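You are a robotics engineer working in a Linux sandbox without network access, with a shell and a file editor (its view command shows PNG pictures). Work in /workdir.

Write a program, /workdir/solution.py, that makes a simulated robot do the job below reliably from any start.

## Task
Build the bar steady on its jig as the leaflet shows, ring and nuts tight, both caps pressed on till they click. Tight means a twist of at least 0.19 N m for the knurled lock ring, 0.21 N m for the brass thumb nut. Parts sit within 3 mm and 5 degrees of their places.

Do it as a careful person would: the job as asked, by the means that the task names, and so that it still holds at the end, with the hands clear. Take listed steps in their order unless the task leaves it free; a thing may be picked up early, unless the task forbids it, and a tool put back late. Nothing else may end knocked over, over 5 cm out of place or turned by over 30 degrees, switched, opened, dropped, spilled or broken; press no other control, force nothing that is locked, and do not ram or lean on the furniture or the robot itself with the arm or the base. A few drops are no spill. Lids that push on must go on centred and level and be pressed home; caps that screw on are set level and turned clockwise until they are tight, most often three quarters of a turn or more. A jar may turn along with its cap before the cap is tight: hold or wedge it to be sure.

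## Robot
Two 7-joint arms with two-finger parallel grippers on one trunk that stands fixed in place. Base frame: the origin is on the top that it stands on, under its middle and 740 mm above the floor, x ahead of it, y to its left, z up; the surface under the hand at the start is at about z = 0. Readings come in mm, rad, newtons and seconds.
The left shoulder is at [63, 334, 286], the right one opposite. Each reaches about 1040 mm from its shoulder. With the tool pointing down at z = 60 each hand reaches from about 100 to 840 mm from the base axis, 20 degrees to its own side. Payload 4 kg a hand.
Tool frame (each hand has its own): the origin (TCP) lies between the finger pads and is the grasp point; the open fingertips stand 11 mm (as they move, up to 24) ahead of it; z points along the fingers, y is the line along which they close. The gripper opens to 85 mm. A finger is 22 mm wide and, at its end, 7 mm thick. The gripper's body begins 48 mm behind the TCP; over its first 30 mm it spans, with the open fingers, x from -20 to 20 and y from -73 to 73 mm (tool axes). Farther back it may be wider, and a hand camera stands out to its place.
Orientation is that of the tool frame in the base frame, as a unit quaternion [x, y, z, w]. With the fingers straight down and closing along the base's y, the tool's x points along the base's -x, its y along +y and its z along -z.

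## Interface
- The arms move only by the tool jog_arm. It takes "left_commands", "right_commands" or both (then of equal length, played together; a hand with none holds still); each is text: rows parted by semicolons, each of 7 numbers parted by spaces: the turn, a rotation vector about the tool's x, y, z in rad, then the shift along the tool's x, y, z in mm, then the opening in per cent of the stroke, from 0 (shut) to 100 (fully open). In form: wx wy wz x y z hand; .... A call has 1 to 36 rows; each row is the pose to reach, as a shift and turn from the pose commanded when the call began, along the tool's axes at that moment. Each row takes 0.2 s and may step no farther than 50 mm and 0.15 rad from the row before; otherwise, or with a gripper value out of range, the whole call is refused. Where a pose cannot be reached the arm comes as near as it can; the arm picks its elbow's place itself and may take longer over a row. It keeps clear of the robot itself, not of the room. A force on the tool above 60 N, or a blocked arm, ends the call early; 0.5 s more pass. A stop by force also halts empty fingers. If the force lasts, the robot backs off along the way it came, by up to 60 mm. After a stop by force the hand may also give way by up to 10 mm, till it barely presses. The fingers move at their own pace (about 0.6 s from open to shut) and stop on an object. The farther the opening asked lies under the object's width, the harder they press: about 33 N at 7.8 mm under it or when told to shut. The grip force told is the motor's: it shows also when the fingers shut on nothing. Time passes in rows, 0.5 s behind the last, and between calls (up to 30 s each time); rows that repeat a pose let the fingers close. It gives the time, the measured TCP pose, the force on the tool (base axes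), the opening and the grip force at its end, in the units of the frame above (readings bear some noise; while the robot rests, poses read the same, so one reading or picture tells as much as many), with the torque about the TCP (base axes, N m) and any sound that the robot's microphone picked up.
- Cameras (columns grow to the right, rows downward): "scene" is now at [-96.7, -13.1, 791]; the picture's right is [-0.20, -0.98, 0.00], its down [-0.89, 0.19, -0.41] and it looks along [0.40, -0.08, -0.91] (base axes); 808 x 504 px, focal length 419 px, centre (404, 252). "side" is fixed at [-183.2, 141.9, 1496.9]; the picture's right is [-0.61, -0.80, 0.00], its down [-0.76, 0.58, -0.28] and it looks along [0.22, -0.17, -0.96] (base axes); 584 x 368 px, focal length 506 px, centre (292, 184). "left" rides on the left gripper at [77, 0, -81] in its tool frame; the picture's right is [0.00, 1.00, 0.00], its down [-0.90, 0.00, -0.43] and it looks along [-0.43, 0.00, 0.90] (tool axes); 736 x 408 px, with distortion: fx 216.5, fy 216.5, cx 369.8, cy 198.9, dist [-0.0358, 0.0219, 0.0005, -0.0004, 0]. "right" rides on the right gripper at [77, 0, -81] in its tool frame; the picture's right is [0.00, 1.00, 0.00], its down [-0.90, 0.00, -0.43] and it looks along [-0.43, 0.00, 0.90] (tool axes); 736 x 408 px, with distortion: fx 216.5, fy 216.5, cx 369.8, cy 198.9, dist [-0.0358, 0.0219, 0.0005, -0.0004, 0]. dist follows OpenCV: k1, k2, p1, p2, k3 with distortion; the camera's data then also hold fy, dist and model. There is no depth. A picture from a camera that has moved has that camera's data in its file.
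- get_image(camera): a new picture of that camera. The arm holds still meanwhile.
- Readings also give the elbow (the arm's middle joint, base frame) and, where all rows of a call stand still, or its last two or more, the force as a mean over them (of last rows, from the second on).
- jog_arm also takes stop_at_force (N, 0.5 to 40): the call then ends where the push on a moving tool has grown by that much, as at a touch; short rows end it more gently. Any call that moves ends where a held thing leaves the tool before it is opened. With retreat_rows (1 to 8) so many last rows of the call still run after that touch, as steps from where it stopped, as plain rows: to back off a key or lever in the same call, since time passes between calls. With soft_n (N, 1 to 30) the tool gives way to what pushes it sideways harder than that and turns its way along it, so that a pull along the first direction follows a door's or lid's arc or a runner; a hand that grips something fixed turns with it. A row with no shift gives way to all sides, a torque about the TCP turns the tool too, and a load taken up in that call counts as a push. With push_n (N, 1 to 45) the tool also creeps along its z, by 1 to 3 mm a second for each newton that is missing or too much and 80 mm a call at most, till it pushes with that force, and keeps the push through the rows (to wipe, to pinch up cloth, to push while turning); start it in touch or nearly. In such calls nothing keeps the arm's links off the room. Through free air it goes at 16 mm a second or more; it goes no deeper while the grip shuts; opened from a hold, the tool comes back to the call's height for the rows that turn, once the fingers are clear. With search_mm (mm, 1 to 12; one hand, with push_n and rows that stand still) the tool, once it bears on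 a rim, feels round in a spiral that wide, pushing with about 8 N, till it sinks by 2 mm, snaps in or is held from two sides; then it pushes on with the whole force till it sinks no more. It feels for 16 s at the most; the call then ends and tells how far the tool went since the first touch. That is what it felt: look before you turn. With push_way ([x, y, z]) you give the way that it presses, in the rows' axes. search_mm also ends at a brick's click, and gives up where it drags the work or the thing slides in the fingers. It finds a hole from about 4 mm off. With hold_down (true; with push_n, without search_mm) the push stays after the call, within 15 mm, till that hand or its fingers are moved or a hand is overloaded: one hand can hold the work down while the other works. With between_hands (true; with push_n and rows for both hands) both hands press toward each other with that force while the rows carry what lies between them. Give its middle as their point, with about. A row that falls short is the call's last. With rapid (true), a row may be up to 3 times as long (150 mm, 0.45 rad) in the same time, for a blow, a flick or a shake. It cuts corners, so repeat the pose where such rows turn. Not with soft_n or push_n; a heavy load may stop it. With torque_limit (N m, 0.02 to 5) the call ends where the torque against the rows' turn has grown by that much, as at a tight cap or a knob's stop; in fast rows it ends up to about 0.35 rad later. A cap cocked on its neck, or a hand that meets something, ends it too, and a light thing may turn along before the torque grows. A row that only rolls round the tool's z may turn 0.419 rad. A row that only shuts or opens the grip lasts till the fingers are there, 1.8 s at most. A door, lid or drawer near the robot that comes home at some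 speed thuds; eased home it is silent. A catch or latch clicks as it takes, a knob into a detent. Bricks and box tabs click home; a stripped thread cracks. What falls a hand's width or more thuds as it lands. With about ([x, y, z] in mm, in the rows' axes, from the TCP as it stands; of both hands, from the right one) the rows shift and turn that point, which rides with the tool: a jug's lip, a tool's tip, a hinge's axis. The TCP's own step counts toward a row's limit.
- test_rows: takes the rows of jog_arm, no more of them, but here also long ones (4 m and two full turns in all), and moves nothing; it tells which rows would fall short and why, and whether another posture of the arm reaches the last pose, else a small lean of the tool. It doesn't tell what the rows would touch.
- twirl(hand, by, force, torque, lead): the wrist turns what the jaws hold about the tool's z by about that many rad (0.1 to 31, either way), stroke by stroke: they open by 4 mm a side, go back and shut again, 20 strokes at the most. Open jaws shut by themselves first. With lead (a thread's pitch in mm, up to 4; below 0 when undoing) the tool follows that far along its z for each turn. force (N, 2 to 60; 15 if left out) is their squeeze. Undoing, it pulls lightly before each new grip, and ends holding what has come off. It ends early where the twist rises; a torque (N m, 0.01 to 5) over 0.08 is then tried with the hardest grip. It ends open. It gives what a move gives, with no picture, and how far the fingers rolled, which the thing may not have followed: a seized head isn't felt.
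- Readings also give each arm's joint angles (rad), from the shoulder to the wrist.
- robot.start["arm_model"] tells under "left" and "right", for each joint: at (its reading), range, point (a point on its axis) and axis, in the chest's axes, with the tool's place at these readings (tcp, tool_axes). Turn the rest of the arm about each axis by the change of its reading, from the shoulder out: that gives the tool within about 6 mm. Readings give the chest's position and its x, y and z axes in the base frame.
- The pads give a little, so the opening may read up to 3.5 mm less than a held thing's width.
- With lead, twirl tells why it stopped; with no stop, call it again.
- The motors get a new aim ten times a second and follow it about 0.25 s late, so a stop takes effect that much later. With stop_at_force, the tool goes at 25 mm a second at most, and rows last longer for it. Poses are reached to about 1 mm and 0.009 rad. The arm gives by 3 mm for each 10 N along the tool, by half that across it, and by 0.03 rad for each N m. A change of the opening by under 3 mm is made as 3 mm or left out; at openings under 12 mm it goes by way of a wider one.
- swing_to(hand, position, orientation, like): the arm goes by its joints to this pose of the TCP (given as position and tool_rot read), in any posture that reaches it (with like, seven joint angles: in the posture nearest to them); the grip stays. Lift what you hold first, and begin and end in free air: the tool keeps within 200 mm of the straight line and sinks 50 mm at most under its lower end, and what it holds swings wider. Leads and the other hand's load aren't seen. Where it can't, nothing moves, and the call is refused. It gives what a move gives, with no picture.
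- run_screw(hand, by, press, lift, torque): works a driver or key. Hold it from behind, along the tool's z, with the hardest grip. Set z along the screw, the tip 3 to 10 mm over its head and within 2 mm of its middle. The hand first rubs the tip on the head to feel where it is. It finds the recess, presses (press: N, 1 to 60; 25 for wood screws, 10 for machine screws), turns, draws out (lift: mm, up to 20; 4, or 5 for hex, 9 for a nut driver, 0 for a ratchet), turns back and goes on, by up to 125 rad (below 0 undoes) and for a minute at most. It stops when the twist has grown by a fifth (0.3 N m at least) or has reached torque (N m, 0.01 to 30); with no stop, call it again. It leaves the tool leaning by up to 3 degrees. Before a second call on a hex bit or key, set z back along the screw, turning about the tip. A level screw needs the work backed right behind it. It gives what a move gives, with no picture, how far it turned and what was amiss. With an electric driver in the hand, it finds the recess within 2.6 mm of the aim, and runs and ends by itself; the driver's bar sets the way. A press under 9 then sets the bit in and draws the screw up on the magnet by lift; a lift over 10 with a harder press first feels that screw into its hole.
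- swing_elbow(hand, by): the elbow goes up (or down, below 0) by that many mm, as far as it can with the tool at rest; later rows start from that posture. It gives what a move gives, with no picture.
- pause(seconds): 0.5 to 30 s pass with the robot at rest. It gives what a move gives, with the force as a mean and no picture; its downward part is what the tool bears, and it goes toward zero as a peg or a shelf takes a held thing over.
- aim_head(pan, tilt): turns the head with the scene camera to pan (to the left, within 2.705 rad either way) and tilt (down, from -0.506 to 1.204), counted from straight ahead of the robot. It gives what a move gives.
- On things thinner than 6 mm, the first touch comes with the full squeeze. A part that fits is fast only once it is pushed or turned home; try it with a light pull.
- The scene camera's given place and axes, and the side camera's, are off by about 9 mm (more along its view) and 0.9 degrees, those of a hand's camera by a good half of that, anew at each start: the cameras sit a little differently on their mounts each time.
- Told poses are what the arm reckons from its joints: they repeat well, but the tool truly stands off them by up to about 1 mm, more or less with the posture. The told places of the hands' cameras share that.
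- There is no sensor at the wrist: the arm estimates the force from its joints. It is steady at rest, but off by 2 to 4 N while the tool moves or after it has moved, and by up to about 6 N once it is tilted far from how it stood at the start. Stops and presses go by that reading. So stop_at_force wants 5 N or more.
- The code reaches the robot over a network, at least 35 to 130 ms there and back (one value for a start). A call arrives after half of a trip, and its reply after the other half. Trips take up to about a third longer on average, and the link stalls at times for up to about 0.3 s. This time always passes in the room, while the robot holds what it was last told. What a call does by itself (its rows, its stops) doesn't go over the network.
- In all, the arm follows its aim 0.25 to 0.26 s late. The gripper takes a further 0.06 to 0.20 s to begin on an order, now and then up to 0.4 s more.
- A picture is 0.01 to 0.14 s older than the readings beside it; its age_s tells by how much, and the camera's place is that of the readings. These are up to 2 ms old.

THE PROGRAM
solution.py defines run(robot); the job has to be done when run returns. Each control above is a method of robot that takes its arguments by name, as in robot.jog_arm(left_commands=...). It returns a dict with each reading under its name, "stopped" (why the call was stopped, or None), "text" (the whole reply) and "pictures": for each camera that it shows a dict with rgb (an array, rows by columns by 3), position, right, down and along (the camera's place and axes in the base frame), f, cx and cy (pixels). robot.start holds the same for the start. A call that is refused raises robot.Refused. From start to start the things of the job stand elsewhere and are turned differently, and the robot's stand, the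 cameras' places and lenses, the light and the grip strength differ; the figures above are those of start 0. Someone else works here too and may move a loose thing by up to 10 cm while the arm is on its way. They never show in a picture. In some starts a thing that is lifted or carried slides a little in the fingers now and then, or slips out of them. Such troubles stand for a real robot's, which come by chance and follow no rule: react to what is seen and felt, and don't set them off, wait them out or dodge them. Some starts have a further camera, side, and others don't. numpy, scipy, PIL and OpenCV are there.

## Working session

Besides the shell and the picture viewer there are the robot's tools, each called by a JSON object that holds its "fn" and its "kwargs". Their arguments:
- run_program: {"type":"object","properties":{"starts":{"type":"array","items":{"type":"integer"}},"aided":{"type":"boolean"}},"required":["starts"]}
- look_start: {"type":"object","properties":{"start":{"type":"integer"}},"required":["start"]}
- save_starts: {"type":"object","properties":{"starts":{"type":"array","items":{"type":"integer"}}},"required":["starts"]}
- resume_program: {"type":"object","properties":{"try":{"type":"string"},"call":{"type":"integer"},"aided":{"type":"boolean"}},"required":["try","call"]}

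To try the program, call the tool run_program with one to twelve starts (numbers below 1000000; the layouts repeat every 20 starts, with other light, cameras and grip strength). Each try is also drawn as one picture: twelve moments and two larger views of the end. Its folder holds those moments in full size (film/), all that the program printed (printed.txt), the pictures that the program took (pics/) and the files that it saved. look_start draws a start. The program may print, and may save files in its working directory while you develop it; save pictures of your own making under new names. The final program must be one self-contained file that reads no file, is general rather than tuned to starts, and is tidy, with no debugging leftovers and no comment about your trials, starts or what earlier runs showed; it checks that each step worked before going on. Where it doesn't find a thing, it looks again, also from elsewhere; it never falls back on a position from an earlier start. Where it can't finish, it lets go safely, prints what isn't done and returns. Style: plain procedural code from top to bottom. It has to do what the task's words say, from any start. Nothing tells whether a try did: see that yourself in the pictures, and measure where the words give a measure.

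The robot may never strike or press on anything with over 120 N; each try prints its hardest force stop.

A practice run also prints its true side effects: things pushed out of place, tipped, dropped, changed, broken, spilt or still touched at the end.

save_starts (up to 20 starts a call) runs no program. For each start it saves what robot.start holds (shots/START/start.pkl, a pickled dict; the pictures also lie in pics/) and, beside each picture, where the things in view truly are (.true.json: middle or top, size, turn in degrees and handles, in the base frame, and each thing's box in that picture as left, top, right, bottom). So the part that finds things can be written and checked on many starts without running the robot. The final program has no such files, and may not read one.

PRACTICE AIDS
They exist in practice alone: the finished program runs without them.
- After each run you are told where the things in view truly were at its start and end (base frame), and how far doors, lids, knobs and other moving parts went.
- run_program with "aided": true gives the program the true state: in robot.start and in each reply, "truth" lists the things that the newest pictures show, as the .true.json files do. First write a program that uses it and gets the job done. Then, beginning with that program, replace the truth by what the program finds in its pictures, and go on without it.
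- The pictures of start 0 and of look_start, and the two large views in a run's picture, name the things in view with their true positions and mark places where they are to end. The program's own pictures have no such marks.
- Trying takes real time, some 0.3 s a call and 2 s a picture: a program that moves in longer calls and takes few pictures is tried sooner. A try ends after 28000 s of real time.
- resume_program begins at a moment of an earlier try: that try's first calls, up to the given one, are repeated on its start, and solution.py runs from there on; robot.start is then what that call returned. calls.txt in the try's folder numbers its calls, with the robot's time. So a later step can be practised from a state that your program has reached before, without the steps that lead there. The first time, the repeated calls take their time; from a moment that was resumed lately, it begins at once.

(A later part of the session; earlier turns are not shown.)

```bash
cd /workdir; cat src/p7_fit.py src/p8_run.py
```

```text
# ---------------------------------------------------------------- putting parts on

def step_of(kind, place, heading, entry, seat, lead=0.0, share=0.0):
    """A part's final pose on the jig, the height at which its foot meets the work and at which it is let go, its
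    thread's lead, and the least share of its outline that shows once it is on (0: it is out of sight)."""
    return SimpleNamespace(kind=kind, pose=np.array([*place, heading], float), entry=entry, seat=seat, lead=lead,
                           share=share, clicks=kind.endswith("cap"), in_bore=kind in ("bearing", "spacer"))


STEPS = [
    step_of("sleeve", 12 * UP, 0, 34, 12, share=0.4),
    step_of("housing", 12 * UP, 0, 82, 12, share=0.5),
    step_of("bearing", 20 * UP, 0, 82, 57),
    step_of("spacer", 32 * UP, 0, 82, 57),
    step_of("bearing", 44 * UP, 0, 82, 57, share=0.45),
    step_of("lock ring", 57 * UP, 0, 82, 61, lead=1.5, share=0.55),
    *[step_of("link", about_z(turn) @ (STUD + PILLAR) / 2 + 22 * UP, turn + 90, 36, 22, share=0.7) for turn in ARM_HEADINGS],
    *[step_of("nut", about_z(turn) @ STUD + 30 * UP, 0, 36, 36, lead=1.25, share=0.55) for turn in ARM_HEADINGS],
    step_of("red cap", NIPPLE + 30 * UP, 0, 38, 30, share=0.3),
    step_of("yellow cap", 74 * UP, 0, 82, 74, share=0.55),
]


def place_of(step, jig, height=None):
    """A step's final pose, or the one at a height over it. Parts on the housing follow its turn between the pins."""
    pose = np.array([*step.pose[:2], step.pose[2] if height is None else height, step.pose[3]])
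    return on_pose(jig, on_pose(np.array([0, 0, 0, job.housing_turn]), pose))


def placings_for(step, hands=HANDS):
    """The holds in which a step's part can be put on, the easiest first."""
    seated = thing_at(step.kind, place_of(step, job.jig, step.seat))
    holds = [hold for hand in hands for hold in holds_on(hand, seated, things_balls(), play=12)]
    if step.lead:
        holds = [hold for hold in holds if with_stroke(hold, holds) >= 30]
    if not holds:
        raise Trouble(f"no hand gets to the place of the {step.kind}", PATIENCE)
    return sorted(holds, key=lambda hold: hold.cost)


def with_stroke(hold, holds):
    """Notes and returns how far a hand can turn clockwise from a hold; a short stroke makes the hold dearer."""
    def can_turn(by):
        return any(then.hand == hold.hand and abs(wrapped(hold.heading - by - then.heading)) < 1
                   and abs(abs(then.roll - hold.roll) - np.radians(by)) < 0.5 and abs(then.roll) < 2.75 for then in holds)

    hold.stroke = 0
    while hold.stroke < 165 and can_turn(hold.stroke + 15):
        hold.stroke += 15
    hold.cost += (165 - hold.stroke) / 20
    return hold.stroke


def jig_in(view, thing):
    """The jig's pose as a hand's picture shows it round what is built and round one more part."""
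    bare = without(view, all_clouds(job.built + [thing]))
    jig, share = fit_pose(bare, jig_outline(), job.jig, (2, 2, 2, 0.5), (3, 2, 1.5))
    return jig if share > 0.4 else job.jig


def measure(hand):
    """Measures in one picture how far the held part has slid in the fingers; returns the jig's pose in that picture."""
    view = picture(hand)
    slide, share = shift_in_fingers(view, job.held.kind, held_pose(), -UP, axes_now(hand)[:, 1], -3, 12)
    if share > 0.35 and abs(slide) > 1.2:
        job.held.origin[2] += slide
    jig = jig_in(view, thing_at(job.held.kind, held_pose()))
    trace("measure", job.held.kind, slide=slide, share=share, jig=jig - job.jig)
    return jig


def tool_for(hold, seat, height):
    """The tool's place and axes, much as in a hold, that bring the held part over its seat with its foot at a height."""
    period = KINDS[job.held.kind].period
    axes = pointing_down(hold.heading + (wrapped(seat[3] - hold.heading - job.held.turn, period) if period else 0))
    return np.array([*seat[:2], height]) - axes @ job.held.origin, axes


def push(hand, force, **extras):
    return jog(hand, [[0] * 6] * 3, push_n=force, **extras)


def put_on(step, hold):
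    """Brings the held part over its place and lowers it to its seat, feeling for the way in where it meets a rim."""
    hand, kind, period = hold.hand, step.kind, KINDS[step.kind].period

    def is_home():
        trace("touch", kind, miss=held_pose()[:3] - seat[:3], sounds=job.sounds)
        be_sure_of_hold()
        return "snap" in job.sounds if step.clicks else held_pose()[2] < seat[2] + 2.5 and apart(held_pose(), seat) < 5

    seat = place_of(step, job.jig, step.seat)
    go(hand, with_room(hand, tool_for(hold, seat, step.entry + 25)[0], hold.place + BACK * UP, hold.axes), hold.axes)
    job.low = hand, hold.place + BACK * UP
    for turn in (0, 2.5, -2.5) if period == 360 else (0, 0):
        move(hand, *tool_for(hold, seat, step.entry + 17), step=25)
        be_sure_of_hold()
        seat, job.sounds = place_of(step, measure(hand), step.seat) + [0, 0, 0, turn], ""
        move(hand, *tool_for(hold, seat, step.entry + 5))
        be_sure_of_hold()
        if feel_to(hand, *tool_for(hold, seat, seat[2] - 5)) < 1.5 and step.lead:
            raise Trouble(f"the {kind} does not meet its thread", 2)
        if is_home():
            return
        on_pins = period == 360 and held_pose()[2] < seat[2] + 9 and held_pose()[2] > seat[2] + 4.5
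        for extras in ({},) if on_pins else ({}, {"search_mm": 4}):
            push(hand, 16 if step.clicks else 11, **extras)
            if is_home():
                return
        move(hand, place_now(hand) + (step.entry + 8 - held_pose()[2]) * UP, axes_now(hand), step=10)
    if kind in job.dropped and kind == "red cap":
        job.held.lean = 180.0
    raise Trouble(f"the {kind} does not go on", 2)


def reach_for(step, hold, grip):
    """Brings the fingers to a part that is at its place already, as if they had just put it there."""
    hand, part = hold.hand, KINDS[step.kind]
    go(hand, hold.place + BACK * UP, hold.axes)
    set_opening(hand, part.width + hold.play)
    job.low = hand, hold.place + BACK * UP
    feel_to(hand, hold.place, hold.axes)
    if grip:
        set_opening(hand, 0)
        note_hold(hold, thing_at(step.kind, place_of(step, job.jig, step.seat)))
        be_sure_of_hold()


def roll(hand, angle, sink=0.0, parts=1, rows=1):
    """Turns the tool clockwise about its axis while it sinks, in parts of some rows or more.

    Returns the mean of the twists that it reads after the parts.
    """
    shares = np.linspace(0, 1 / parts, max(int(abs(angle) / parts / 0.41) + 1, rows) + 1)[1:]
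    path = [[0, 0, share * angle, 0, 0, share * sink] for share in shares]
    return np.mean([jog(hand, path)[hand + "_moment"][2] for _ in range(parts)])


def screw_on(step, hold):
    """Runs the held part down its thread stroke by stroke, and then tightens it with slow strokes in which the
    fingers slip on it with their hardest grip. The twist is told from that of the open fingers on their way back."""
    hand, stroke, travel = hold.hand, np.radians(hold.stroke), step.seat - step.pose[2]
    middle, sink = np.array([*held_pose()[:2], place_now(hand)[2]]), step.lead * stroke / (2 * np.pi)
    job.astray = place_of(step, job.jig)[:3]

    def grip_anew(depth, parts):
        let_go(hand, 11)
        free = roll(hand, -stroke, parts=parts)
        move(hand, middle - min(depth, travel) * UP, hold.axes)
        set_opening(hand, 0)
        if not has_hold(hand, step.kind):
            let_go(hand, PLAY)
            raise Trouble(f"the {step.kind} is gone from its thread", 2)
        return free

    for depth in np.arange(0, travel + 0.6 * step.lead, sink):
        if depth:
            grip_anew(depth, 1)
        roll(hand, stroke, sink * (depth < travel))
    twists = []
    while len(twists) < 12:
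        free = grip_anew(travel, 8)
        twists.append(roll(hand, stroke, parts=8, rows=9) - free)
        grip = job.now[hand + "_finger_force"]
        trace("twist", step.kind, twist=twists[-1], grip=grip)
        strokes = 2 if min(twists[-2:]) > 0.33 else 4 if grip > 28 else 6
        if len(twists) >= strokes and np.mean(twists[-strokes:]) > 0.003 * grip:
            job.astray = None
            return
    let_go(hand, 11)
    raise Trouble(f"the {step.kind} does not get tight", 4)


def tamp(step, hold):
    """Feels whether a part let go in the housing's bore has gone down below its rim; takes one that sticks again."""
    hand = hold.hand
    move(hand, place_now(hand) + 24 * UP, axes_now(hand))
    set_opening(hand, 36)
    rim = np.array([*place_now(hand)[:2], HOUSING_TOP + fingertip(36)])
    feel_to(hand, rim - 3 * UP, axes_now(hand))
    trace("tamp", step.kind, miss=place_now(hand)[2] - rim[2])
    if place_now(hand)[2] > rim[2] + 2.5:
        draw_back()
        reach_for(step, hold, True)
        raise Trouble(f"the {step.kind} sticks in the housing's mouth", 2)


def is_at_place(thing, step, above):
    """Whether a part stands at its step's place, at most so much too high."""
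    wanted, period = place_of(step, job.jig), KINDS[step.kind].period
    return (not thing.lean and apart(thing.pose, wanted) < 4 and thing.pose[2] < wanted[2] + above
            and (not period or abs(wrapped(thing.pose[3] - wanted[3], period)) < 4))


def check(step, hand):
    """Looks at a part that has been put on, in doubt from several sides, and notes it as built."""
    view, part = picture(hand), KINDS[step.kind]
    jig = jig_in(view, thing_at(step.kind, place_of(step, job.jig)))
    wanted = place_of(step, jig)
    pose, share = fit_pose(view, part.outline, wanted, (2, 2, 2, 2 if part.period else 1e-3), (2, 2, 1.5))
    trace("check", step.kind, miss=pose - wanted, share=share)
    if step.share and (share < step.share or apart(pose, wanted) > 2.5 or pose[2] > wanted[2] + 2):
        thing = examine(step.kind, wanted[:3] + part.high / 2 * UP)
        if not thing or not is_at_place(thing, step, 3.5):
            job.astray = wanted[:3]
            raise Trouble(f"the {step.kind} does not sit right", 2)
    elif step.kind == "housing":
        job.housing_turn = np.clip(pose[3] - jig[3], -1.5, 1.5)
    job.built.append(thing_at(step.kind, place_of(step, job.jig)))


def has_got_on(step):
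    """After a mishap: looks for the part, and tells whether it has come to rest at its place."""
    place, job.astray = job.astray, None
    job.dropped.add(step.kind)
    thing = look_round(step.kind, place)
    if thing is None:
        return step.in_bore and apart(place, job.jig) < 15
    if step.clicks or not is_at_place(thing, step, step.seat - step.pose[2] + 3.5):
        return False
    forget(thing)
    return True


def do_step(step):
    placings, seat = placings_for(step), place_of(step, job.jig, step.seat)
    if job.astray is not None and has_got_on(step):
        hold = placings[0]
        reach_for(step, hold, bool(step.lead))
    else:
        fetch(step.kind, seat, placings)
        period = KINDS[step.kind].period
        hold = next((hold for hold in placings_for(step, [job.held.hand])
                     if not period or abs(wrapped(hold.heading + job.held.turn - seat[3], period)) < 10), None)
        if hold is None:
            raise Trouble(f"the {step.kind} is not held as its place needs")
        put_on(step, hold)
    if step.lead:
        screw_on(step, hold)
    let_go(hold.hand, 11)
    if step.in_bore:
        tamp(step, hold)
    draw_back(place_now(hold.hand) + 70 * UP)
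    check(step, hold.hand)


# ---------------------------------------------------------------- the job

def begin(robot):
    start = robot.start
    chest, chest_axes = np.array(start["chest position"], float), np.array(start["chest axes"], float)
    vars(job).update(
        robot=robot, now=start, sounds="", chance=np.random.default_rng(0), arms={}, parking={}, housing_turn=0.0,
        loose=[], built=[], failed=[], dropped=set(), examined=[], rest=np.zeros((0, 4)), held=None, low=None,
        astray=None, bare=np.zeros(BENCH.shape[:2], bool), unseen=np.ones(BENCH.shape[:2], bool),
        parked=dict.fromkeys(HANDS, False), opening=dict.fromkeys(HANDS, STROKE),
        fix=dict.fromkeys(HANDS + ("scene",), np.zeros(7)))
    for hand in HANDS:
        model = {name: np.array(value, float) for name, value in start["arm_model"][hand].items()}
        job.arms[hand] = SimpleNamespace(at=model["at"], range=model["range"], points=model["point"] @ chest_axes + chest,
                                         axes=model["axis"] @ chest_axes, tcp=model["tcp"] @ chest_axes + chest,
                                         tool_axes=(model["tool_axes"] @ chest_axes).T)
    job.idle = {hand: arm_now(hand) for hand in HANDS}


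def clear_up():
    """After a mishap: draws the hand back from the work, and sets down what it still holds."""
    if job.held and not has_hold(job.held.hand, job.held.kind):
        job.astray = held_pose()[:3]
        let_go(job.held.hand, KINDS[job.held.kind].width)
    if job.low:
        draw_back()
    if job.held:
        set_down([job.held.hand])


def with_retries(step):
    patience = PATIENCE
    while True:
        try:
            clear_up()
            return do_step(step)
        except Trouble as trouble:
            patience -= trouble.weight
            if patience <= 0:
                raise
            print(f"{trouble}; trying again")


def run(robot):
    begin(robot)
    try:
        find_workplace()
        calibrate()
        for step in STEPS:
            with_retries(step)
    except (Trouble, robot.Refused) as trouble:
        print(f"Stopped: {trouble}. Not done:", ", ".join(step.kind for step in STEPS[len(job.built):]))
    for hand in HANDS * hasattr(job, "jig"):
        with suppress(Trouble, robot.Refused):
            clear_up()
            park(hand)
```

```bash
cd /workdir; cat dev/m_drop0.py; cat dev/m_full.py; cat dev/rec.py | head -80; cat dev/lg.sh; cat dev/show.py; cat dev/t_truth.py; cat dev/mkres.py; cat dev/lib.py
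```

```text
import os,re
m=re.search(r'start(\d+)',os.getcwd()); SEED=int(m.group(1)) if m else int.from_bytes(os.urandom(2),'little')
print('seed',SEED,bool(m))
RNG=np.random.default_rng(SEED+SALT)
ALL=list(STEPS)
if SEED%2==0: STEPS[:]=ALL[:6]; TODO=list(STEPS)
else: STEPS[:]=ALL[:2]+ALL[6:8]+ALL[9:11]+ALL[12:]; TODO=STEPS[2:]
def screw_on(step,hold):
    if step.kind=='nut':
        roll(hold.hand,np.radians(hold.stroke),0.5)
_check=check
def check(step,hand):
    if step.lead: job.built.append(thing_at(step.kind,place_of(step,job.jig,step.seat)))
    else: _check(step,hand)
_put=put_on
def put_on(step,hold):
    if any(s is step for s in TODO):
        TODO[:]=[s for s in TODO if s is not step]
        hand=hold.hand; seat=place_of(step,job.jig,step.seat)
        end=with_room(hand, tool_for(hold, seat, step.entry + 25)[0], hold.place + BACK * UP, hold.axes)
        way=(place_now(hand)-end)*[1,1,0]; way/=np.linalg.norm(way); far=RNG.choice([RNG.uniform(0,15),RNG.uniform(15,70),RNG.uniform(70,200)])
        for back in (60,0):
            p=end+way*(far+back)+UP*(10 if far<70 else 0)
            if roomy(hand,p[None],hold.axes[None],5)[0]: break
        else: p=end+10*UP; back=0
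        go(hand,p,hold.axes)
        rows=rows_to(hand,p-way*back,hold.axes,15,3); w=width_now(hand)
        txt=';'.join(' '.join('%.4f'%v for v in (*row,0 if k<len(rows)-6 else min(100,(w+6)/0.853))) for k,row in enumerate(rows))
        noted(job.robot.jog_arm(**{hand+'_commands':txt})); job.opening[hand]=w+6; set_opening(hand,w+8)
        trace('DROP',step.kind,at=into_frame(job.jig,held_pose()[:3]),far=far); print('drop',step.kind,int(far))
        job.astray=held_pose()[:3]; job.held=None
        raise Trouble('dropped')
    return _put(step,hold)
_wr=with_retries
def with_retries(step):
    t0=job.now['time']
    try: _wr(step); print('  ok',step.kind,int(job.now['time']-t0))
    except Trouble as e:
        print('  FAILED',step.kind,e)
        if step.kind in('sleeve','housing'): raise
        job.astray=None; job.built.append(thing_at(step.kind,place_of(step,job.jig)))
PATIENCE=9
def trace(what,kind='',**kw):
    line='## %s %s '%(what,kind)+' '.join('%s=%s'%(k,np.round(v,2) if not isinstance(v,str) else v) for k,v in kw.items())
    job.robot.log.write(line+'\n'); job.robot.log.flush()
def tagged(name):
    f=globals()[name]
    def g(*a,**k):
        old=job.robot.tag; job.robot.tag=name+' '+' '.join(x if isinstance(x,str) else getattr(x,'kind','') for x in a)
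        job.robot.log.write('>> '+job.robot.tag+' '+' '.join('%s h%.0f t%.0f c%.1f s%s'%(x.hand,x.heading,x.tilt,x.cost,getattr(x,'stroke','')) for x in a if hasattr(x,'cost'))+'\n')
        try: return f(*a,**k)
        except Trouble as e:
            job.robot.log.write('!! %s: %s\n'%(name,e)); raise
        finally: job.robot.tag=old
    globals()[name]=g
for n in ('calibrate','look_for','come_close','pick_up','set_down','put_on','measure','check','screw_on','do_step','examine','look_round','has_got_on','reach_for','is_upside_down','look_from_above'): tagged(n)
real_run=run
def run(robot):
    rb=Rec(robot)
    try: real_run(rb)
    finally:
        if hasattr(job,'now'): print('built',len(job.built),'t',job.now['time'],'calls',rb.n)


# ================================================================ DEV
import pickle, time
np.set_printoptions(precision=2, suppress=True, linewidth=200)
NAMES={'bronze sleeve':'sleeve','blue steady housing':'housing','ball bearing':'bearing','black spacer ring':'spacer','short link':'link','knurled lock ring':'lock ring','brass thumb nut':'nut','yellow dust cap':'yellow cap','red grease cap':'red cap'}
def true_thing(t):
    k=NAMES[t['name']]; p=np.array([*t['centre'][:2],t['foot_top_z'][0],t['yaw']],float)
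    if k=='housing':
        p[3]+=90; p[:3]=from_frame(p,[-12,0,0])
    return thing_at(k,p)
class Rec:
    def __init__(s, robot):
        s.r=robot; s.start=robot.start; s.Refused=robot.Refused; s.n=0; s.k=0; s.tag=''; s.truth=robot.start.get('truth'); s.log=open('log.txt','w'); s.t=0
        s.keep(robot.start,'start')
    def keep(s,r,tag):
        for cam,p in r.get('pictures',{}).items():
            q=dict(p); q['png']=cv2.imencode('.png',q.pop('rgb'))[1]
            now=getattr(job,'now',r)
            pickle.dump(dict(cam=cam,pic=q,truth=r.get('truth'),tag=tag,call=s.n,now={k:v for k,v in now.items() if k not in('pictures','text','truth','arm_model')},
                 jig=getattr(job,'jig',None),leaflet=getattr(job,'leaflet',None),fix=dict(getattr(job,'fix',{})),state={k:(np.packbits(v) if k in('bare','unseen') else v) for k,v in vars(job).items() if k not in('robot','now','chance')}),open('p%03d.pkl'%s.k,'wb')); s.k+=1
    def __getattr__(s,name):
        def call(**kw):
            t0=time.time()
            try: r=getattr(s.r,name)(**kw)
            except s.Refused as e:
                s.log.write('%d %s REFUSED %s %s\n'%(s.n,name,kw,e)); s.log.flush(); print('REFUSED',name,e); raise
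            s.n+=1
            if 'truth' in r and r.get('pictures'): s.truth=r['truth']
            if name in('get_image','aim_head'): s.keep(r,s.tag)
            h=kw.get('hand') or ('left' if 'left_commands' in kw else 'right')
            line='%d %s %s'%(s.n,name,{k:v for k,v in kw.items() if 'commands' not in k and k not in('like','orientation','position')})
            if name=='get_image': line+=' p%03d %s'%(s.k-1,s.tag)
            elif name=='test_rows': line+=' '+r['text'][:200]
            elif h+'_position' in r:
                line+=' %s t%.1f %s F%s M%s w%.1f g%.0f j%s'%(h[0],r['time'],r[h+'_position'],r[h+'_ft_force'],r[h+'_moment'],r[h+'_width'],r[h+'_finger_force'],np.array(r[h+'_joint angles']))
                if 'like' in kw: line+=' dj %.2f dp %.1f'%(np.abs(np.array(kw['like'])-r[h+'_joint angles']).max(),np.linalg.norm(np.array(kw['position'])-r[h+'_position']))
                ex={k[:70]:(v[:160] if isinstance(v,str) else v) for k,v in r.items() if not k.startswith(('left_','right_','chest','head','left j','right j')) and k not in ('time','text','truth','pictures') and v is not None}
                if ex: line+=' '+str(ex)
            s.log.write(line+' [%.1f]\n'%(time.time()-t0)); s.log.flush()
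            return r
        return call
#!/bin/bash
# lg.sh run from to : compact log lines by call number
awk -v a=$2 -v b=$3 '/^[0-9]+ /{n=$1} n>=a && n<=b' runs/$1/log.txt | sed "s/ j\[[^]]*\]//; s/{'hand': '[a-z]*'}//; s/jog_arm {}/jog/; s/, /,/g; s/dj .*dp [0-9.]*//; s/ \[[0-9.]*\]$//; s/the force on the tool changed.*//" | cut -c1-${4:-200}
# show.py run pNNN pNNN ... : montage of the pictures (full) ; option -c crop around image centre-ish
exec(open('dev/lib.py').read())
run=sys.argv[1]; ims=[]
k=float(os.environ.get('K',1)); box=os.environ.get('BOX')
for n in sys.argv[2:]:
    d=loadp('runs/%s/p%03d.pkl'%(run,int(n))); im=d['pic']['rgb']
    if box: x0,y0,x1,y1=map(int,box.split(',')); im=im[y0:y1,x0:x1]
    im=cv2.resize(im,None,fx=k,fy=k,interpolation=cv2.INTER_CUBIC); cv2.putText(im,'%s %s %s'%(n,d['cam'],d['tag']),(2,12),0,0.45,(255,255,0)); ims.append(im)
mont(ims,'tmp/a.png',cols=int(os.environ.get('C',2)))
exec(open('dev/lib.py').read())
# history of true poses (only changes)
last={}
for f in sorted(glob.glob('runs/'+sys.argv[1]+'/p*.pkl')):
    d=pickle.load(open(f,'rb'))
    for t in d['truth'] or []:
        if len(sys.argv)>2 and sys.argv[2] not in t['name']: continue
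        k=(t['name'],tuple(t['centre']),t['tilt'])
        if k not in last: print(f[-8:-4],d['call'],d['tag'],t['name'],t['centre'],'tilt',t['tilt'],'yaw',t['yaw'],t['foot_top_z'])
        last[k]=1
# mkres.py RUN PIC body.py : solution.py that restores the job state of a picture and runs body
exec(open('dev/lib.py').read())
import base64,zlib
run,n,body=sys.argv[1:4]
d=loadp('runs/%s/p%03d.pkl'%(run,int(n))); restore(d)
if 'bare' not in d['state']:
    def trace(*a,**k): pass
    for k in range(int(n)):
        e=loadp('runs/%s/p%03d.pkl'%(run,k))
        if e['tag'].startswith(('look','come')): v=restore(e); picture=lambda c:v; look(e['cam'])
    restore(d); job.parked={h:h!=d['cam'] for h in HANDS}; job.idle={h:arm_now(h) for h in HANDS}
st={k:v for k,v in vars(job).items() if k not in('robot','now','chance')}
code=''.join(open(f).read() for f in sorted(glob.glob('src/p*.py')))+open('dev/rec.py').read()+open('dev/m_full.py').read()
code+='\nimport base64,zlib\nSTATE=%r\n'%base64.b64encode(zlib.compress(pickle.dumps(st)))
code+='''def real_run(robot):
    vars(job).update(pickle.loads(zlib.decompress(base64.b64decode(STATE)))); job.robot=robot; job.chance=np.random.default_rng(0)
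    job.now=robot.pause(seconds=0.5); job.opening={h:width_now(h) for h in HANDS}
    body()
'''+open(body).read()
open('solution.py','w').write(code); print('call of picture',d['call'])
import pickle,json,time,sys,glob,os
exec(''.join(open(f).read() for f in sorted(glob.glob('/workdir/src/p*.py'))))
exec(open('/workdir/dev/rec.py').read())
sys.path.insert(0,'/workdir/dev'); from mont import mont
def loadp(f):
    d=pickle.load(open(f,'rb')); d['pic']['rgb']=cv2.imdecode(d['pic']['png'],1); d['file']=f; return d
def allp(pat,tag=''):
    out=[]
    for f in sorted(glob.glob(pat)):
        d=pickle.load(open(f,'rb'))
        if d['tag'].startswith(tag): out.append(loadp(f))
    return out
def crop(im,c,r=60,k=2):
    x,y=int(c[0]),int(c[1]); p=cv2.copyMakeBorder(im,r,r,r,r,cv2.BORDER_CONSTANT)
    x=np.clip(x,0,im.shape[1]-1); y=np.clip(y,0,im.shape[0]-1)
    return cv2.resize(p[y:y+2*r,x:x+2*r],None,fx=k,fy=k,interpolation=cv2.INTER_CUBIC)
def setup(d):
    s=int(d['file'].split('start')[1].split('/')[0])
    st=pickle.load(open(f'/workdir/shots/{s%20}/start.pkl','rb'))
    if not hasattr(job,'arms'): begin(SimpleNamespace(start=st))
    job.now=d['now']; job.jig=d['jig']; job.leaflet=d['leaflet']
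def mkview(d,fix=None):
    setup(d); v=view_of(d['pic'],fix); add_plain_layers(v)
    return without(v,own_hand(d['cam'])) if d['cam'] in HANDS else v
def calib(run,show=False):
    out={}
    for h in HANDS:
        D=[d for d in allp(run+'/p*.pkl','jig') if d['cam']==h]
        V=[mkview(d) for d in D]; R=[find_jig(v,d['jig']) for v,d in zip(V,D)]
        ok=[k for k,r in enumerate(R) if r[1]>0.5]
        if not ok: continue
        fix,jig,share=fit_camera([V[k] for k in ok],[R[k][0] for k in ok]); out[h]=(fix,jig)
        if show: print(run,h,np.array([r[1] for r in R]),'fix',np.degrees(fix[:3]),fix[3:6],'%.4f'%fix[6],'jig',jig,'%.2f'%share)
    return out
def restore(d):
    v=mkview(d,d['fix'][d['cam']]); st=dict(d['state']); job.fix=d['fix']
    for k in ('built','loose'): st[k]=[t if hasattr(t,'lean') else thing_at(t.kind,t.pose) for t in st[k] or []]
    for k in ('bare','unseen'):
        if k in st: st[k]=np.unpackbits(st[k])[:BENCH[...,0].size].reshape(BENCH.shape[:2]).astype(bool)
    vars(job).update(st); return v
def rs(x): return str(np.round(x,1)).replace('  ',' ')
```

```bash
cd /workdir; for n in 21 23; do echo "=== $n"; grep '^>>\|^!!\|^##' runs/024_start$n/log.txt | grep -v '^>> \(go\|swing\|park\|look \|picture\)' | cut -c1-200 | head -150; done
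```

```text
=== 21
>> calibrate  
>> do_step sleeve 
>> look_for sleeve 
>> look_from_above sleeve   
>> pick_up  sleeve right h371 t0 c0.0 s
>> come_close  sleeve right h371 t0 c0.0 s
## grip sleeve shift=0.39 share=0.84
>> put_on sleeve  right h45 t0 c0.0 s
>> measure right 
## measure sleeve slide=0.02 share=0.82 jig=[ 0.18  0.16 -0.04 -0.01]
## touch sleeve miss=[ 0.48  0.01 -0.36] sounds=
>> check sleeve right 
## check sleeve miss=[ 0.05 -0.11  0.09  0.  ] share=0.89
>> do_step housing 
>> pick_up  housing left h350 t0 c0.0 s
>> come_close  housing left h350 t0 c0.0 s
## grip housing shift=-0.44 share=0.57
>> put_on housing  left h270 t0 c1.7 s
>> measure left 
## measure housing slide=0.07 share=0.63 jig=[ 0.39 -0.37 -0.2  -0.05]
## touch housing miss=[ 0.03  0.06 -0.4 ] sounds=
>> check housing left 
## check housing miss=[ 0.09 -0.06 -0.03  0.22] share=0.68
>> do_step link 
>> pick_up  link right h364 t0 c1.7 s
>> come_close  link right h364 t0 c1.7 s
## grip link shift=-0.01 share=0.96
## DROP link at=[68.91 -7.96 70.3 ] far=48.32
!! do_step: dropped
>> do_step link 
>> has_got_on link 
>> look_round link  
>> examine link  
## examine link near=[ 330.54 -155.89   20.  ] pose=[ 335.15 -145.82   24.92  -84.69] lean=14.07 merit=0.91
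>> pick_up  link left h-85 t0 c1.9 s
>> come_close  link left h-85 t0 c1.9 s
>> set_down  
>> pick_up  link right h450 t0 c0.1 s
>> come_close  link right h450 t0 c0.1 s
## grip link shift=-0.14 share=0.94
>> put_on link  right h90 t0 c1.9 s
>> measure right 
## measure link slide=0.47 share=0.77 jig=[-0.1   0.73 -0.38  0.04]
## touch link miss=[ 0.22 -0.37  0.18] sounds=
>> check link right 
## check link miss=[-0.08  0.09  0.4  -0.55] share=0.96
>> do_step link 
>> pick_up  link right h365 t0 c1.9 s
>> come_close  link right h365 t0 c1.9 s
## grip link shift=0.06 share=0.92
!! do_step: the right arm was stopped on its way: stopped (right hand): the force on the tool passed its limit at 66 N (the readings are from after the stop); the commanded pose is now the measured on
>> set_down  
>> do_step link 
>> pick_up  link right h30 t0 c0.0 s
>> come_close  link right h30 t0 c0.0 s
## grip link shift=-0.23 share=0.96
>> put_on link  right h390 t0 c2.5 s
>> measure right 
## measure link slide=0.23 share=0.82 jig=[ 0.39 -0.01 -0.05 -0.  ]
## touch link miss=[ 0.27  0.64 -0.15] sounds=
>> check link right 
## check link miss=[ 0.67  0.88 -0.12 -0.21] share=0.86
>> do_step nut 
>> pick_up  nut right h288 t0 c0.1 s
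>> come_close  nut right h288 t0 c0.1 s
## grip nut shift=0.25 share=0.96
## DROP nut at=[  49.39 -156.68   60.5 ] far=157.88
!! do_step: dropped
>> do_step nut 
>> has_got_on nut 
>> look_round nut  
>> pick_up  nut right h292 t0 c0.2 s
>> come_close  nut right h292 t0 c0.2 s
>> is_upside_down  nut right h292 t0 c8.2 s
## top nut width=27.5
## grip nut shift=0.14 share=0.93
>> put_on nut  right h60 t0 c1.8 s165
>> measure right 
## measure nut slide=0.15 share=0.87 jig=[-0.08  0.49 -0.31 -0.12]
## touch nut miss=[ 0.04 -0.13 -0.68] sounds=
>> do_step nut 
>> pick_up  nut left h268 t0 c0.2 s
>> come_close  nut left h268 t0 c0.2 s
>> is_upside_down  nut left h268 t0 c8.1 s
## top nut width=27.5
## grip nut shift=0.15 share=0.91
## DROP nut at=[-12.47  -9.05  78.48] far=10.08
!! do_step: dropped
>> do_step nut 
>> has_got_on nut 
>> look_round nut  
>> examine nut  
## examine nut near=[235.77 -57.26  20.  ] pose=[241.9  -60.72  41.79 -53.99] lean=135.32 merit=0.72
>> pick_up  nut right h126 t0 c3.8 s
>> come_close  nut right h126 t0 c3.8 s
>> set_down  
>> examine nut   
## examine nut near=[410.33 162.66  14.03] pose=[403.67 157.3   21.09  43.78] lean=134.79 merit=0.63
>> pick_up  nut left h224 t15 c3.1 s
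>> come_close  nut left h224 t15 c3.1 s
>> set_down  
>> examine nut   
## examine nut near=[434.39 186.6   14.03] pose=[439.61 194.28   0.   -80.29] lean=0.0 merit=0.87
>> pick_up  nut right h55 t0 c0.0 s
>> come_close  nut right h55 t0 c0.0 s
>> is_upside_down  nut right h55 t0 c0.0 s
## top nut width=28.1
>> set_down  
>> pick_up  nut right h90 t0 c0.0 s
>> come_close  nut right h90 t0 c0.0 s
>> is_upside_down  nut right h90 t0 c8.0 s
## top nut width=28.1
## grip nut shift=0.33 share=0.94
>> put_on nut  right h75 t0 c2.0 s165
>> measure right 
## measure nut slide=-0.22 share=0.98 jig=[-0.17  0.47  0.17 -0.  ]
## touch nut miss=[-0.13 -0.   -0.67] sounds=
>> do_step red cap 
>> pick_up  red cap right h345 t0 c0.0 s
>> come_close  red cap right h345 t0 c0.0 s
## grip red cap shift=0.47 share=0.64
## DROP red cap at=[-55.47  11.76  83.6 ] far=12.81
!! do_step: dropped
>> do_step red cap 
>> has_got_on red cap 
>> look_round red cap  
>> examine red cap  
## examine red cap near=[ 218.54 -104.23   20.  ] pose=[189.77 -88.04  18.84 -61.63] lean=81.69 merit=0.65
!! do_step: neither hand can take the red cap where it lies
>> do_step red cap 
>> look_for red cap 
>> look_from_above red cap   
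>> examine red cap  
## examine red cap near=[ 291.64 -110.37   20.  ] pose=[ 293.17  -97.55   18.68 -106.37] lean=75.05 merit=0.02
>> examine red cap  
## examine red cap near=[195.01 -93.46  20.  ] pose=[ 196.2   -91.49   28.07 -136.89] lean=141.97 merit=0.78
!! do_step: neither hand can take the red cap where it lies
>> do_step red cap 
>> look_for red cap 
>> look_from_above red cap   
>> examine red cap  
## examine red cap near=[ 289.64 -109.83   20.  ] pose=[ 292.82 -102.46   18.74 -110.64] lean=77.27 merit=-0.03
>> examine red cap  
## examine red cap near=[195.53 -94.03  20.  ] pose=[ 195.46  -90.94   28.   -125.75] lean=140.84 merit=0.81
!! do_step: neither hand can take the red cap where it lies
>> do_step yellow cap 
>> look_for yellow cap 
>> look_from_above yellow cap   
>> pick_up  yellow cap left h385 t0 c1.5 s
>> come_close  yellow cap left h385 t0 c1.5 s
=== 23
>> calibrate  
>> do_step sleeve 
>> look_for sleeve 
>> look_from_above sleeve   
>> pick_up  sleeve left h312 t0 c0.0 s
>> come_close  sleeve left h312 t0 c0.0 s
## grip sleeve shift=0.27 share=0.67
>> put_on sleeve  left h300 t0 c0.0 s
>> measure left 
## measure sleeve slide=0.09 share=0.77 jig=[ 0.15 -0.13  0.29  0.02]
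## touch sleeve miss=[ 0.41 -0.25 -0.82] sounds=
>> check sleeve left 
## check sleeve miss=[ 0.05  0.02 -0.52 -0.  ] share=0.83
>> do_step housing 
>> pick_up  housing right h33 t0 c0.1 s
>> come_close  housing right h33 t0 c0.1 s
## grip housing shift=-0.14 share=0.5
>> put_on housing  right h45 t0 c1.6 s
>> measure right 
## measure housing slide=-0.35 share=0.49 jig=[ 0.53 -0.25 -0.1  -0.06]
## touch housing miss=[-0.22  0.   -0.44] sounds=
>> check housing right 
## check housing miss=[ 0.56  0.33  0.62 -0.07] share=0.83
>> do_step link 
>> pick_up  link left h359 t0 c1.8 s
>> come_close  link left h359 t0 c1.8 s
## grip link shift=-0.11 share=0.94
## DROP link at=[60.5  -8.87 70.37] far=50.28
!! do_step: dropped
>> do_step link 
>> has_got_on link 
>> look_round link  
>> examine link  
## examine link near=[ 365.4  -160.51   20.  ] pose=[ 367.88 -151.92   18.07  -89.21] lean=6.55 merit=0.92
>> pick_up  link right h-89 t-30 c7.8 s
>> come_close  link right h-89 t-30 c7.8 s
>> set_down  
>> pick_up  link left h270 t0 c0.2 s
>> come_close  link left h270 t0 c0.2 s
## grip link shift=-0.71 share=0.93
>> put_on link  left h270 t0 c1.9 s
>> measure left 
## measure link slide=0.14 share=0.91 jig=[ 0.07 -0.08  0.19  0.01]
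## touch link miss=[ 0.12 -0.44 -0.53] sounds=
>> check link left 
## check link miss=[-0.09 -0.51 -0.25 -0.24] share=0.92
>> do_step link 
>> pick_up  link right h359 t0 c1.8 s
>> come_close  link right h359 t0 c1.8 s
## grip link shift=-0.13 share=0.95
## DROP link at=[-63.1   34.15  71.87] far=9.8
!! do_step: dropped
>> do_step link 
>> has_got_on link 
>> look_round link  
>> examine link  
## examine link near=[240.1 -91.6  20. ] pose=[ 242.58  -91.42   16.64 -110.18] lean=5.01 merit=0.87
>> pick_up  link right h359 t0 c0.3 s
>> come_close  link right h359 t0 c0.3 s
## grip link shift=-0.1 share=0.96
!! do_step: no hand gets to the place of the link
>> set_down  
>> do_step nut 
>> pick_up  nut right h343 t0 c0.0 s
>> come_close  nut right h343 t0 c0.0 s
## grip nut shift=0.01 share=1.0
## DROP nut at=[  85.83 -130.46   60.67] far=131.19
!! do_step: dropped
>> do_step nut 
>> has_got_on nut 
>> look_round nut  
>> pick_up  nut right h55 t0 c0.2 s
>> come_close  nut right h55 t0 c0.2 s
>> is_upside_down  nut right h55 t0 c8.0 s
## top nut width=27.7
## grip nut shift=-0.18 share=0.98
>> put_on nut  right h60 t0 c1.8 s165
>> measure right 
## measure nut slide=0.03 share=0.95 jig=[ 0.32  0.03 -0.12 -0.18]
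## touch nut miss=[ 0.13  0.34 -0.31] sounds=
>> do_step nut 
>> pick_up  nut left h328 t0 c0.3 s
>> come_close  nut left h328 t0 c0.3 s
>> is_upside_down  nut left h328 t0 c8.2 s
## top nut width=28.1
## grip nut shift=-0.2 share=0.96
## DROP nut at=[18.87 19.7  75.14] far=18.51
!! do_step: dropped
>> do_step nut 
>> has_got_on nut 
>> look_round nut  
>> examine nut  
## examine nut near=[282.24 -82.06  20.  ] pose=[331.66 -87.97  61.77 -23.56] lean=0.0 merit=0.86
>> pick_up  nut right h36 t0 c2.2 s
>> come_close  nut right h36 t0 c2.2 s
>> is_upside_down  nut right h36 t0 c2.2 s
## top nut width=28.1
>> set_down  
>> pick_up  nut left h330 t0 c0.0 s
>> come_close  nut left h330 t0 c0.0 s
>> is_upside_down  nut left h330 t0 c8.0 s
## top nut width=28.1
## grip nut shift=-0.24 share=1.0
>> put_on nut  left h-0 t0 c2.0 s165
>> measure left 
## measure nut slide=-0.03 share=1.0 jig=[-0.07  0.18  0.51 -0.01]
## touch nut miss=[-0.03 -0.25 -1.25] sounds=
>> do_step red cap 
>> pick_up  red cap left h264 t0 c0.1 s
>> come_close  red cap left h264 t0 c0.1 s
## grip red cap shift=-0.39 share=1.0
## DROP red cap at=[-48.3   -4.93  84.17] far=4.52
!! do_step: dropped
>> do_step red cap 
>> has_got_on red cap 
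>> look_round red cap  
>> pick_up  red cap left h360 t0 c0.5 s
>> come_close  red cap left h360 t0 c0.5 s
!! pick_up: the fingers did not close on the middle of the red cap
!! do_step: the fingers did not close on the middle of the red cap
>> do_step red cap 
>> pick_up  red cap left h-3 t0 c1.5 s
>> come_close  red cap left h-3 t0 c1.5 s
## grip red cap shift=-0.6 share=0.93
>> put_on red cap  left h-0 t0 c2.1 s
>> measure left 
## measure red cap slide=-0.2 share=0.77 jig=[ 0.09 -0.25  0.32 -0.02]
## touch red cap miss=[-0.22 -0.66  7.04] sounds=
## touch red cap miss=[ 0.14 -1.44  6.54] sounds=
## touch red cap miss=[ 1.25 -0.66  6.65] sounds=
>> measure left 
## measure red cap slide=-0.65 share=1.0 jig=[ 0.05 -0.21  0.26 -0.02]
## touch red cap miss=[ 0.04 -0.79  7.01] sounds=
## touch red cap miss=[ 0.34 -1.6   6.6 ] sounds=
## touch red cap miss=[ 1.49 -2.19  6.71] sounds=
!! put_on: the red cap does not go on
!! do_step: the red cap does not go on
>> set_down  
>> examine red cap   
## examine red cap near=[460.37 114.77   7.73] pose=[461.72 115.19  15.   167.53] lean=180.0 merit=0.87
>> do_step red cap 
>> pick_up  red cap right h408 t45 c4.5 s
>> come_close  red cap right h408 t45 c4.5 s
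>> set_down  
>> examine red cap   
## examine red cap near=[460.37 114.77   7.15] pose=[459.47 103.48   6.94  89.72] lean=90.09 merit=0.93
>> pick_up  red cap left h90 t-30 c4.1 s
>> come_close  red cap left h90 t-30 c4.1 s
>> set_down  
>> pick_up  red cap right h405 t0 c0.0 s
```

```bash
cd /workdir; cat > dev/sm.sh <<'E'
#!/bin/bash
# sm.sh RUN [from-pattern]: compact story
awk '/^[0-9]+ /{n=$1} /get_image/{match($0,/ p[0-9][0-9][0-9]/); p=substr($0,RSTART+1,4)} /^>> (do_step|pick_up|set_down|look_for|put_on|reach_for)|^!! do_step|^## (DROP|examine|top|tamp)/{print n,p,$0}' runs/$1/log.txt | sed 's/  */ /g; s/\[ /[/g' | awk -v pat="${2:-.}" '$0~pat{on=1} on' | cut -c1-170
E
chmod +x dev/sm.sh; for n in 23 29 31 25; do echo "=== $n"; dev/sm.sh 024_start$n "do_step yellow"; done
```

```text
=== 23
450 p078 >> do_step yellow cap 
450 p078 >> pick_up yellow cap left h359 t0 c2.1 s
467 p080 ## DROP yellow cap at=[-55.86 -46.54 117.77] far=72.37
467 p080 !! do_step: dropped
467 p080 >> do_step yellow cap 
475 p084 ## examine yellow cap near=[228.68 -194.3 20. ] pose=[234.81 -180.23 24.83 -89.21] lean=87.23 merit=0.84
475 p084 >> pick_up yellow cap left h-89 t0 c2.7 s
483 p084 >> set_down 
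497 p087 ## examine yellow cap near=[340.63 211.09 13.47] pose=[340.75 216.45 23.78 -119.5 ] lean=154.03 merit=0.83
497 p087 >> pick_up yellow cap right h60 t15 c1.5 s
511 p087 !! do_step: the fingers did not close on the middle of the yellow cap
511 p087 >> do_step yellow cap 
513 p088 >> pick_up yellow cap left h330 t0 c0.0 s
527 p089 ## top yellow cap width=26.5
532 p090 >> put_on yellow cap left h300 t0 c2.4 s
548 p092 !! do_step: the yellow cap does not go on
549 p092 >> set_down 
554 p092 >> do_step yellow cap 
554 p092 >> pick_up yellow cap left h333 t0 c0.0 s
562 p093 ## top yellow cap width=26.5
567 p094 >> put_on yellow cap left h300 t0 c2.4 s
582 p096 !! do_step: the yellow cap does not go on
583 p096 >> set_down 
589 p096 >> do_step yellow cap 
589 p096 >> pick_up yellow cap right h408 t0 c0.0 s
604 p100 ## examine yellow cap near=[508.44 138.64 14.23] pose=[498.96 142.77 13.02 -29.15] lean=88.51 merit=0.88
604 p100 !! do_step: the yellow cap is not where it was seen
604 p100 >> do_step yellow cap 
604 p100 >> pick_up yellow cap right h151 t0 c0.0 s
612 p100 >> set_down 
624 p103 ## examine yellow cap near=[340.56 187.09 13.47] pose=[338.67 188.74 0. -121.92] lean=0.0 merit=0.82
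624 p103 >> pick_up yellow cap right h178 t0 c0.0 s
631 p103 ## top yellow cap width=28.9
635 p103 >> set_down 
641 p103 >> pick_up yellow cap left h330 t0 c0.0 s
653 p104 ## top yellow cap width=26.9
658 p105 >> put_on yellow cap left h300 t0 c2.4 s
673 p107 !! do_step: the yellow cap does not go on
674 p107 >> set_down 
=== 29
511 p092 >> do_step yellow cap 
511 p092 >> pick_up yellow cap right h-46 t-15 c2.5 s
522 p094 !! do_step: the fingers did not close on the middle of the yellow cap
522 p094 >> do_step yellow cap 
522 p094 >> pick_up yellow cap left h-75 t15 c1.5 s
534 p095 >> set_down 
541 p095 >> pick_up yellow cap right h40 t0 c0.0 s
559 p097 ## DROP yellow cap at=[74.55 163.25 117.55] far=179.45
559 p097 !! do_step: dropped
559 p097 >> do_step yellow cap 
561 p098 >> pick_up yellow cap right h40 t0 c0.0 s
569 p099 ## top yellow cap width=19.3
569 p099 !! do_step: the yellow cap lies upside down
570 p099 >> do_step yellow cap 
570 p099 >> pick_up yellow cap right h71 t45 c4.6 s
579 p099 >> set_down 
594 p102 ## examine yellow cap near=[364.6 111.59 13.48] pose=[369.56 96.72 14.02 90.55] lean=92.28 merit=0.9
594 p102 >> pick_up yellow cap left h271 t0 c0.2 s
606 p102 >> set_down 
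618 p105 ## examine yellow cap near=[364.6 111.59 13.48] pose=[362.45 98.12 14.34 89.73] lean=93.23 merit=0.88
618 p105 >> pick_up yellow cap right h90 t0 c0.1 s
631 p105 >> set_down 
643 p108 ## examine yellow cap near=[364.6 111.59 13.48] pose=[364.47 98.35 15.25 90.37] lean=95.99 merit=0.9
643 p108 >> pick_up yellow cap left h270 t0 c0.2 s
656 p108 >> set_down 
668 p111 ## examine yellow cap near=[364.6 111.59 13.48] pose=[364.4 99.6 15.17 87.41] lean=95.74 merit=0.87
668 p111 >> pick_up yellow cap right h87 t0 c0.1 s
680 p111 >> set_down 
692 p114 ## examine yellow cap near=[364.6 111.59 13.48] pose=[361.24 98.59 14.65 92.98] lean=94.17 merit=0.89
692 p114 >> pick_up yellow cap left h273 t0 c0.2 s
704 p114 >> set_down 
716 p117 ## examine yellow cap near=[364.6 111.59 13.48] pose=[364.07 99.39 15.38 87.54] lean=96.4 merit=0.89
716 p117 !! do_step: no hand gets a hold on the yellow cap that suits its place
716 p117 >> do_step yellow cap 
716 p117 >> pick_up yellow cap right h88 t0 c0.1 s
729 p117 >> set_down 
741 p120 ## examine yellow cap near=[364.6 111.59 13.48] pose=[364.78 98.98 15.03 87.99] lean=95.31 merit=0.91
741 p120 >> pick_up yellow cap left h268 t0 c0.2 s
754 p120 >> set_down 
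766 p123 ## examine yellow cap near=[364.6 111.59 13.48] pose=[371.38 100.14 16.03 88.65] lean=98.44 merit=0.89
766 p123 >> pick_up yellow cap right h89 t0 c0.1 s
780 p123 >> set_down 
792 p126 ## examine yellow cap near=[364.6 111.59 13.48] pose=[360.15 100.61 15.03 90.32] lean=95.31 merit=0.9
792 p126 >> pick_up yellow cap left h270 t0 c0.2 s
805 p126 >> set_down 
817 p129 ## examine yellow cap near=[364.6 111.59 13.48] pose=[357.13 99.23 15.47 90.31] lean=96.67 merit=0.89
817 p129 >> pick_up yellow cap right h90 t0 c0.1 s
830 p129 >> set_down 
842 p132 ## examine yellow cap near=[364.6 111.59 13.48] pose=[363.79 100.34 14.78 90.33] lean=94.54 merit=0.9
842 p132 >> pick_up yellow cap left h270 t0 c0.2 s
854 p132 >> set_down 
866 p135 ## examine yellow cap near=[364.6 111.59 13.48] pose=[367.44 99.62 13.94 89.24] lean=92.04 merit=0.88
866 p135 !! do_step: no hand gets a hold on the yellow cap that suits its place
=== 31
461 p085 >> do_step yellow cap 
461 p085 >> pick_up yellow cap right h342 t0 c0.1 s
477 p087 !! do_step: the fingers did not close on the middle of the yellow cap
477 p087 >> do_step yellow cap 
477 p087 >> look_for yellow cap 
488 p091 >> pick_up yellow cap right h392 t0 c4.1 s
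501 p093 ## DROP yellow cap at=[-0.14 -0.23 128.21] far=0.29
501 p093 !! do_step: dropped
501 p093 >> do_step yellow cap 
509 p096 >> pick_up yellow cap left h373 t45 c8.8 s
522 p097 >> set_down 
530 p097 >> pick_up yellow cap right h46 t0 c0.0 s
543 p098 ## top yellow cap width=28.5
548 p099 >> put_on yellow cap right h30 t0 c2.4 s
565 p101 !! do_step: the yellow cap does not go on
566 p101 >> set_down 
572 p101 >> do_step yellow cap 
572 p101 >> pick_up yellow cap right h30 t0 c0.0 s
580 p102 ## top yellow cap width=27.4
585 p103 >> put_on yellow cap right h15 t0 c2.4 s
603 p105 !! do_step: the yellow cap does not go on
604 p105 >> set_down 
610 p105 >> do_step yellow cap 
610 p105 >> pick_up yellow cap left h320 t0 c0.0 s
623 p109 ## examine yellow cap near=[317.6 110.45 14.09] pose=[314.47 98.04 8.08 43.21] lean=56.56 merit=0.87
623 p109 !! do_step: the yellow cap is not where it was seen
623 p109 >> do_step yellow cap 
623 p109 >> pick_up yellow cap right h43 t0 c0.1 s
636 p109 >> set_down 
643 p109 >> pick_up yellow cap left h315 t0 c0.0 s
656 p110 ## top yellow cap width=26.2
661 p111 >> put_on yellow cap left h285 t0 c2.4 s
=== 25
453 p077 >> do_step yellow cap 
453 p077 >> pick_up yellow cap right h331 t0 c0.0 s
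471 p079 ## DROP yellow cap at=[32.43 -114.5 117.85] far=118.89
471 p079 !! do_step: dropped
471 p079 >> do_step yellow cap 
473 p080 >> pick_up yellow cap right h223 t0 c0.1 s
481 p081 ## top yellow cap width=19.1
481 p081 !! do_step: the yellow cap lies upside down
482 p081 >> do_step yellow cap 
482 p081 >> pick_up yellow cap left h-48 t45 c4.9 s
495 p081 >> set_down 
509 p084 ## examine yellow cap near=[387.14 87.02 13.38] pose=[386.54 94.42 5.98 -61.51] lean=38.14 merit=0.81
509 p084 >> pick_up yellow cap right h118 t0 c0.2 s
524 p084 !! do_step: the fingers did not close on the middle of the yellow cap
524 p084 >> do_step yellow cap 
532 p088 ## examine yellow cap near=[391.13 71.37 8. ] pose=[398.25 63.49 6.87 97.02] lean=45.19 merit=0.78
532 p088 >> pick_up yellow cap left h277 t0 c0.2 s
546 p088 >> set_down 
553 p088 >> pick_up yellow cap right h780 t0 c0.0 s
566 p089 ## top yellow cap width=28.7
570 p089 !! do_step: the yellow cap slipped out of the fingers
572 p089 >> do_step yellow cap 
574 p090 >> pick_up yellow cap right h18 t0 c0.0 s
582 p091 ## top yellow cap width=19.1
582 p091 !! do_step: the yellow cap lies upside down
583 p091 >> do_step yellow cap 
583 p091 >> pick_up yellow cap right h346 t-30 c4.0 s
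591 p091 >> set_down 
607 p094 ## examine yellow cap near=[387.14 87.02 13.38] pose=[372.04 88.03 15.34 10.37] lean=96.27 merit=0.8
607 p094 >> pick_up yellow cap left h10 t-42 c8.5 s
620 p094 >> set_down 
627 p094 >> pick_up yellow cap right h405 t0 c0.0 s
641 p095 ## top yellow cap width=26.4
646 p096 >> put_on yellow cap right h15 t0 c2.4 s
```

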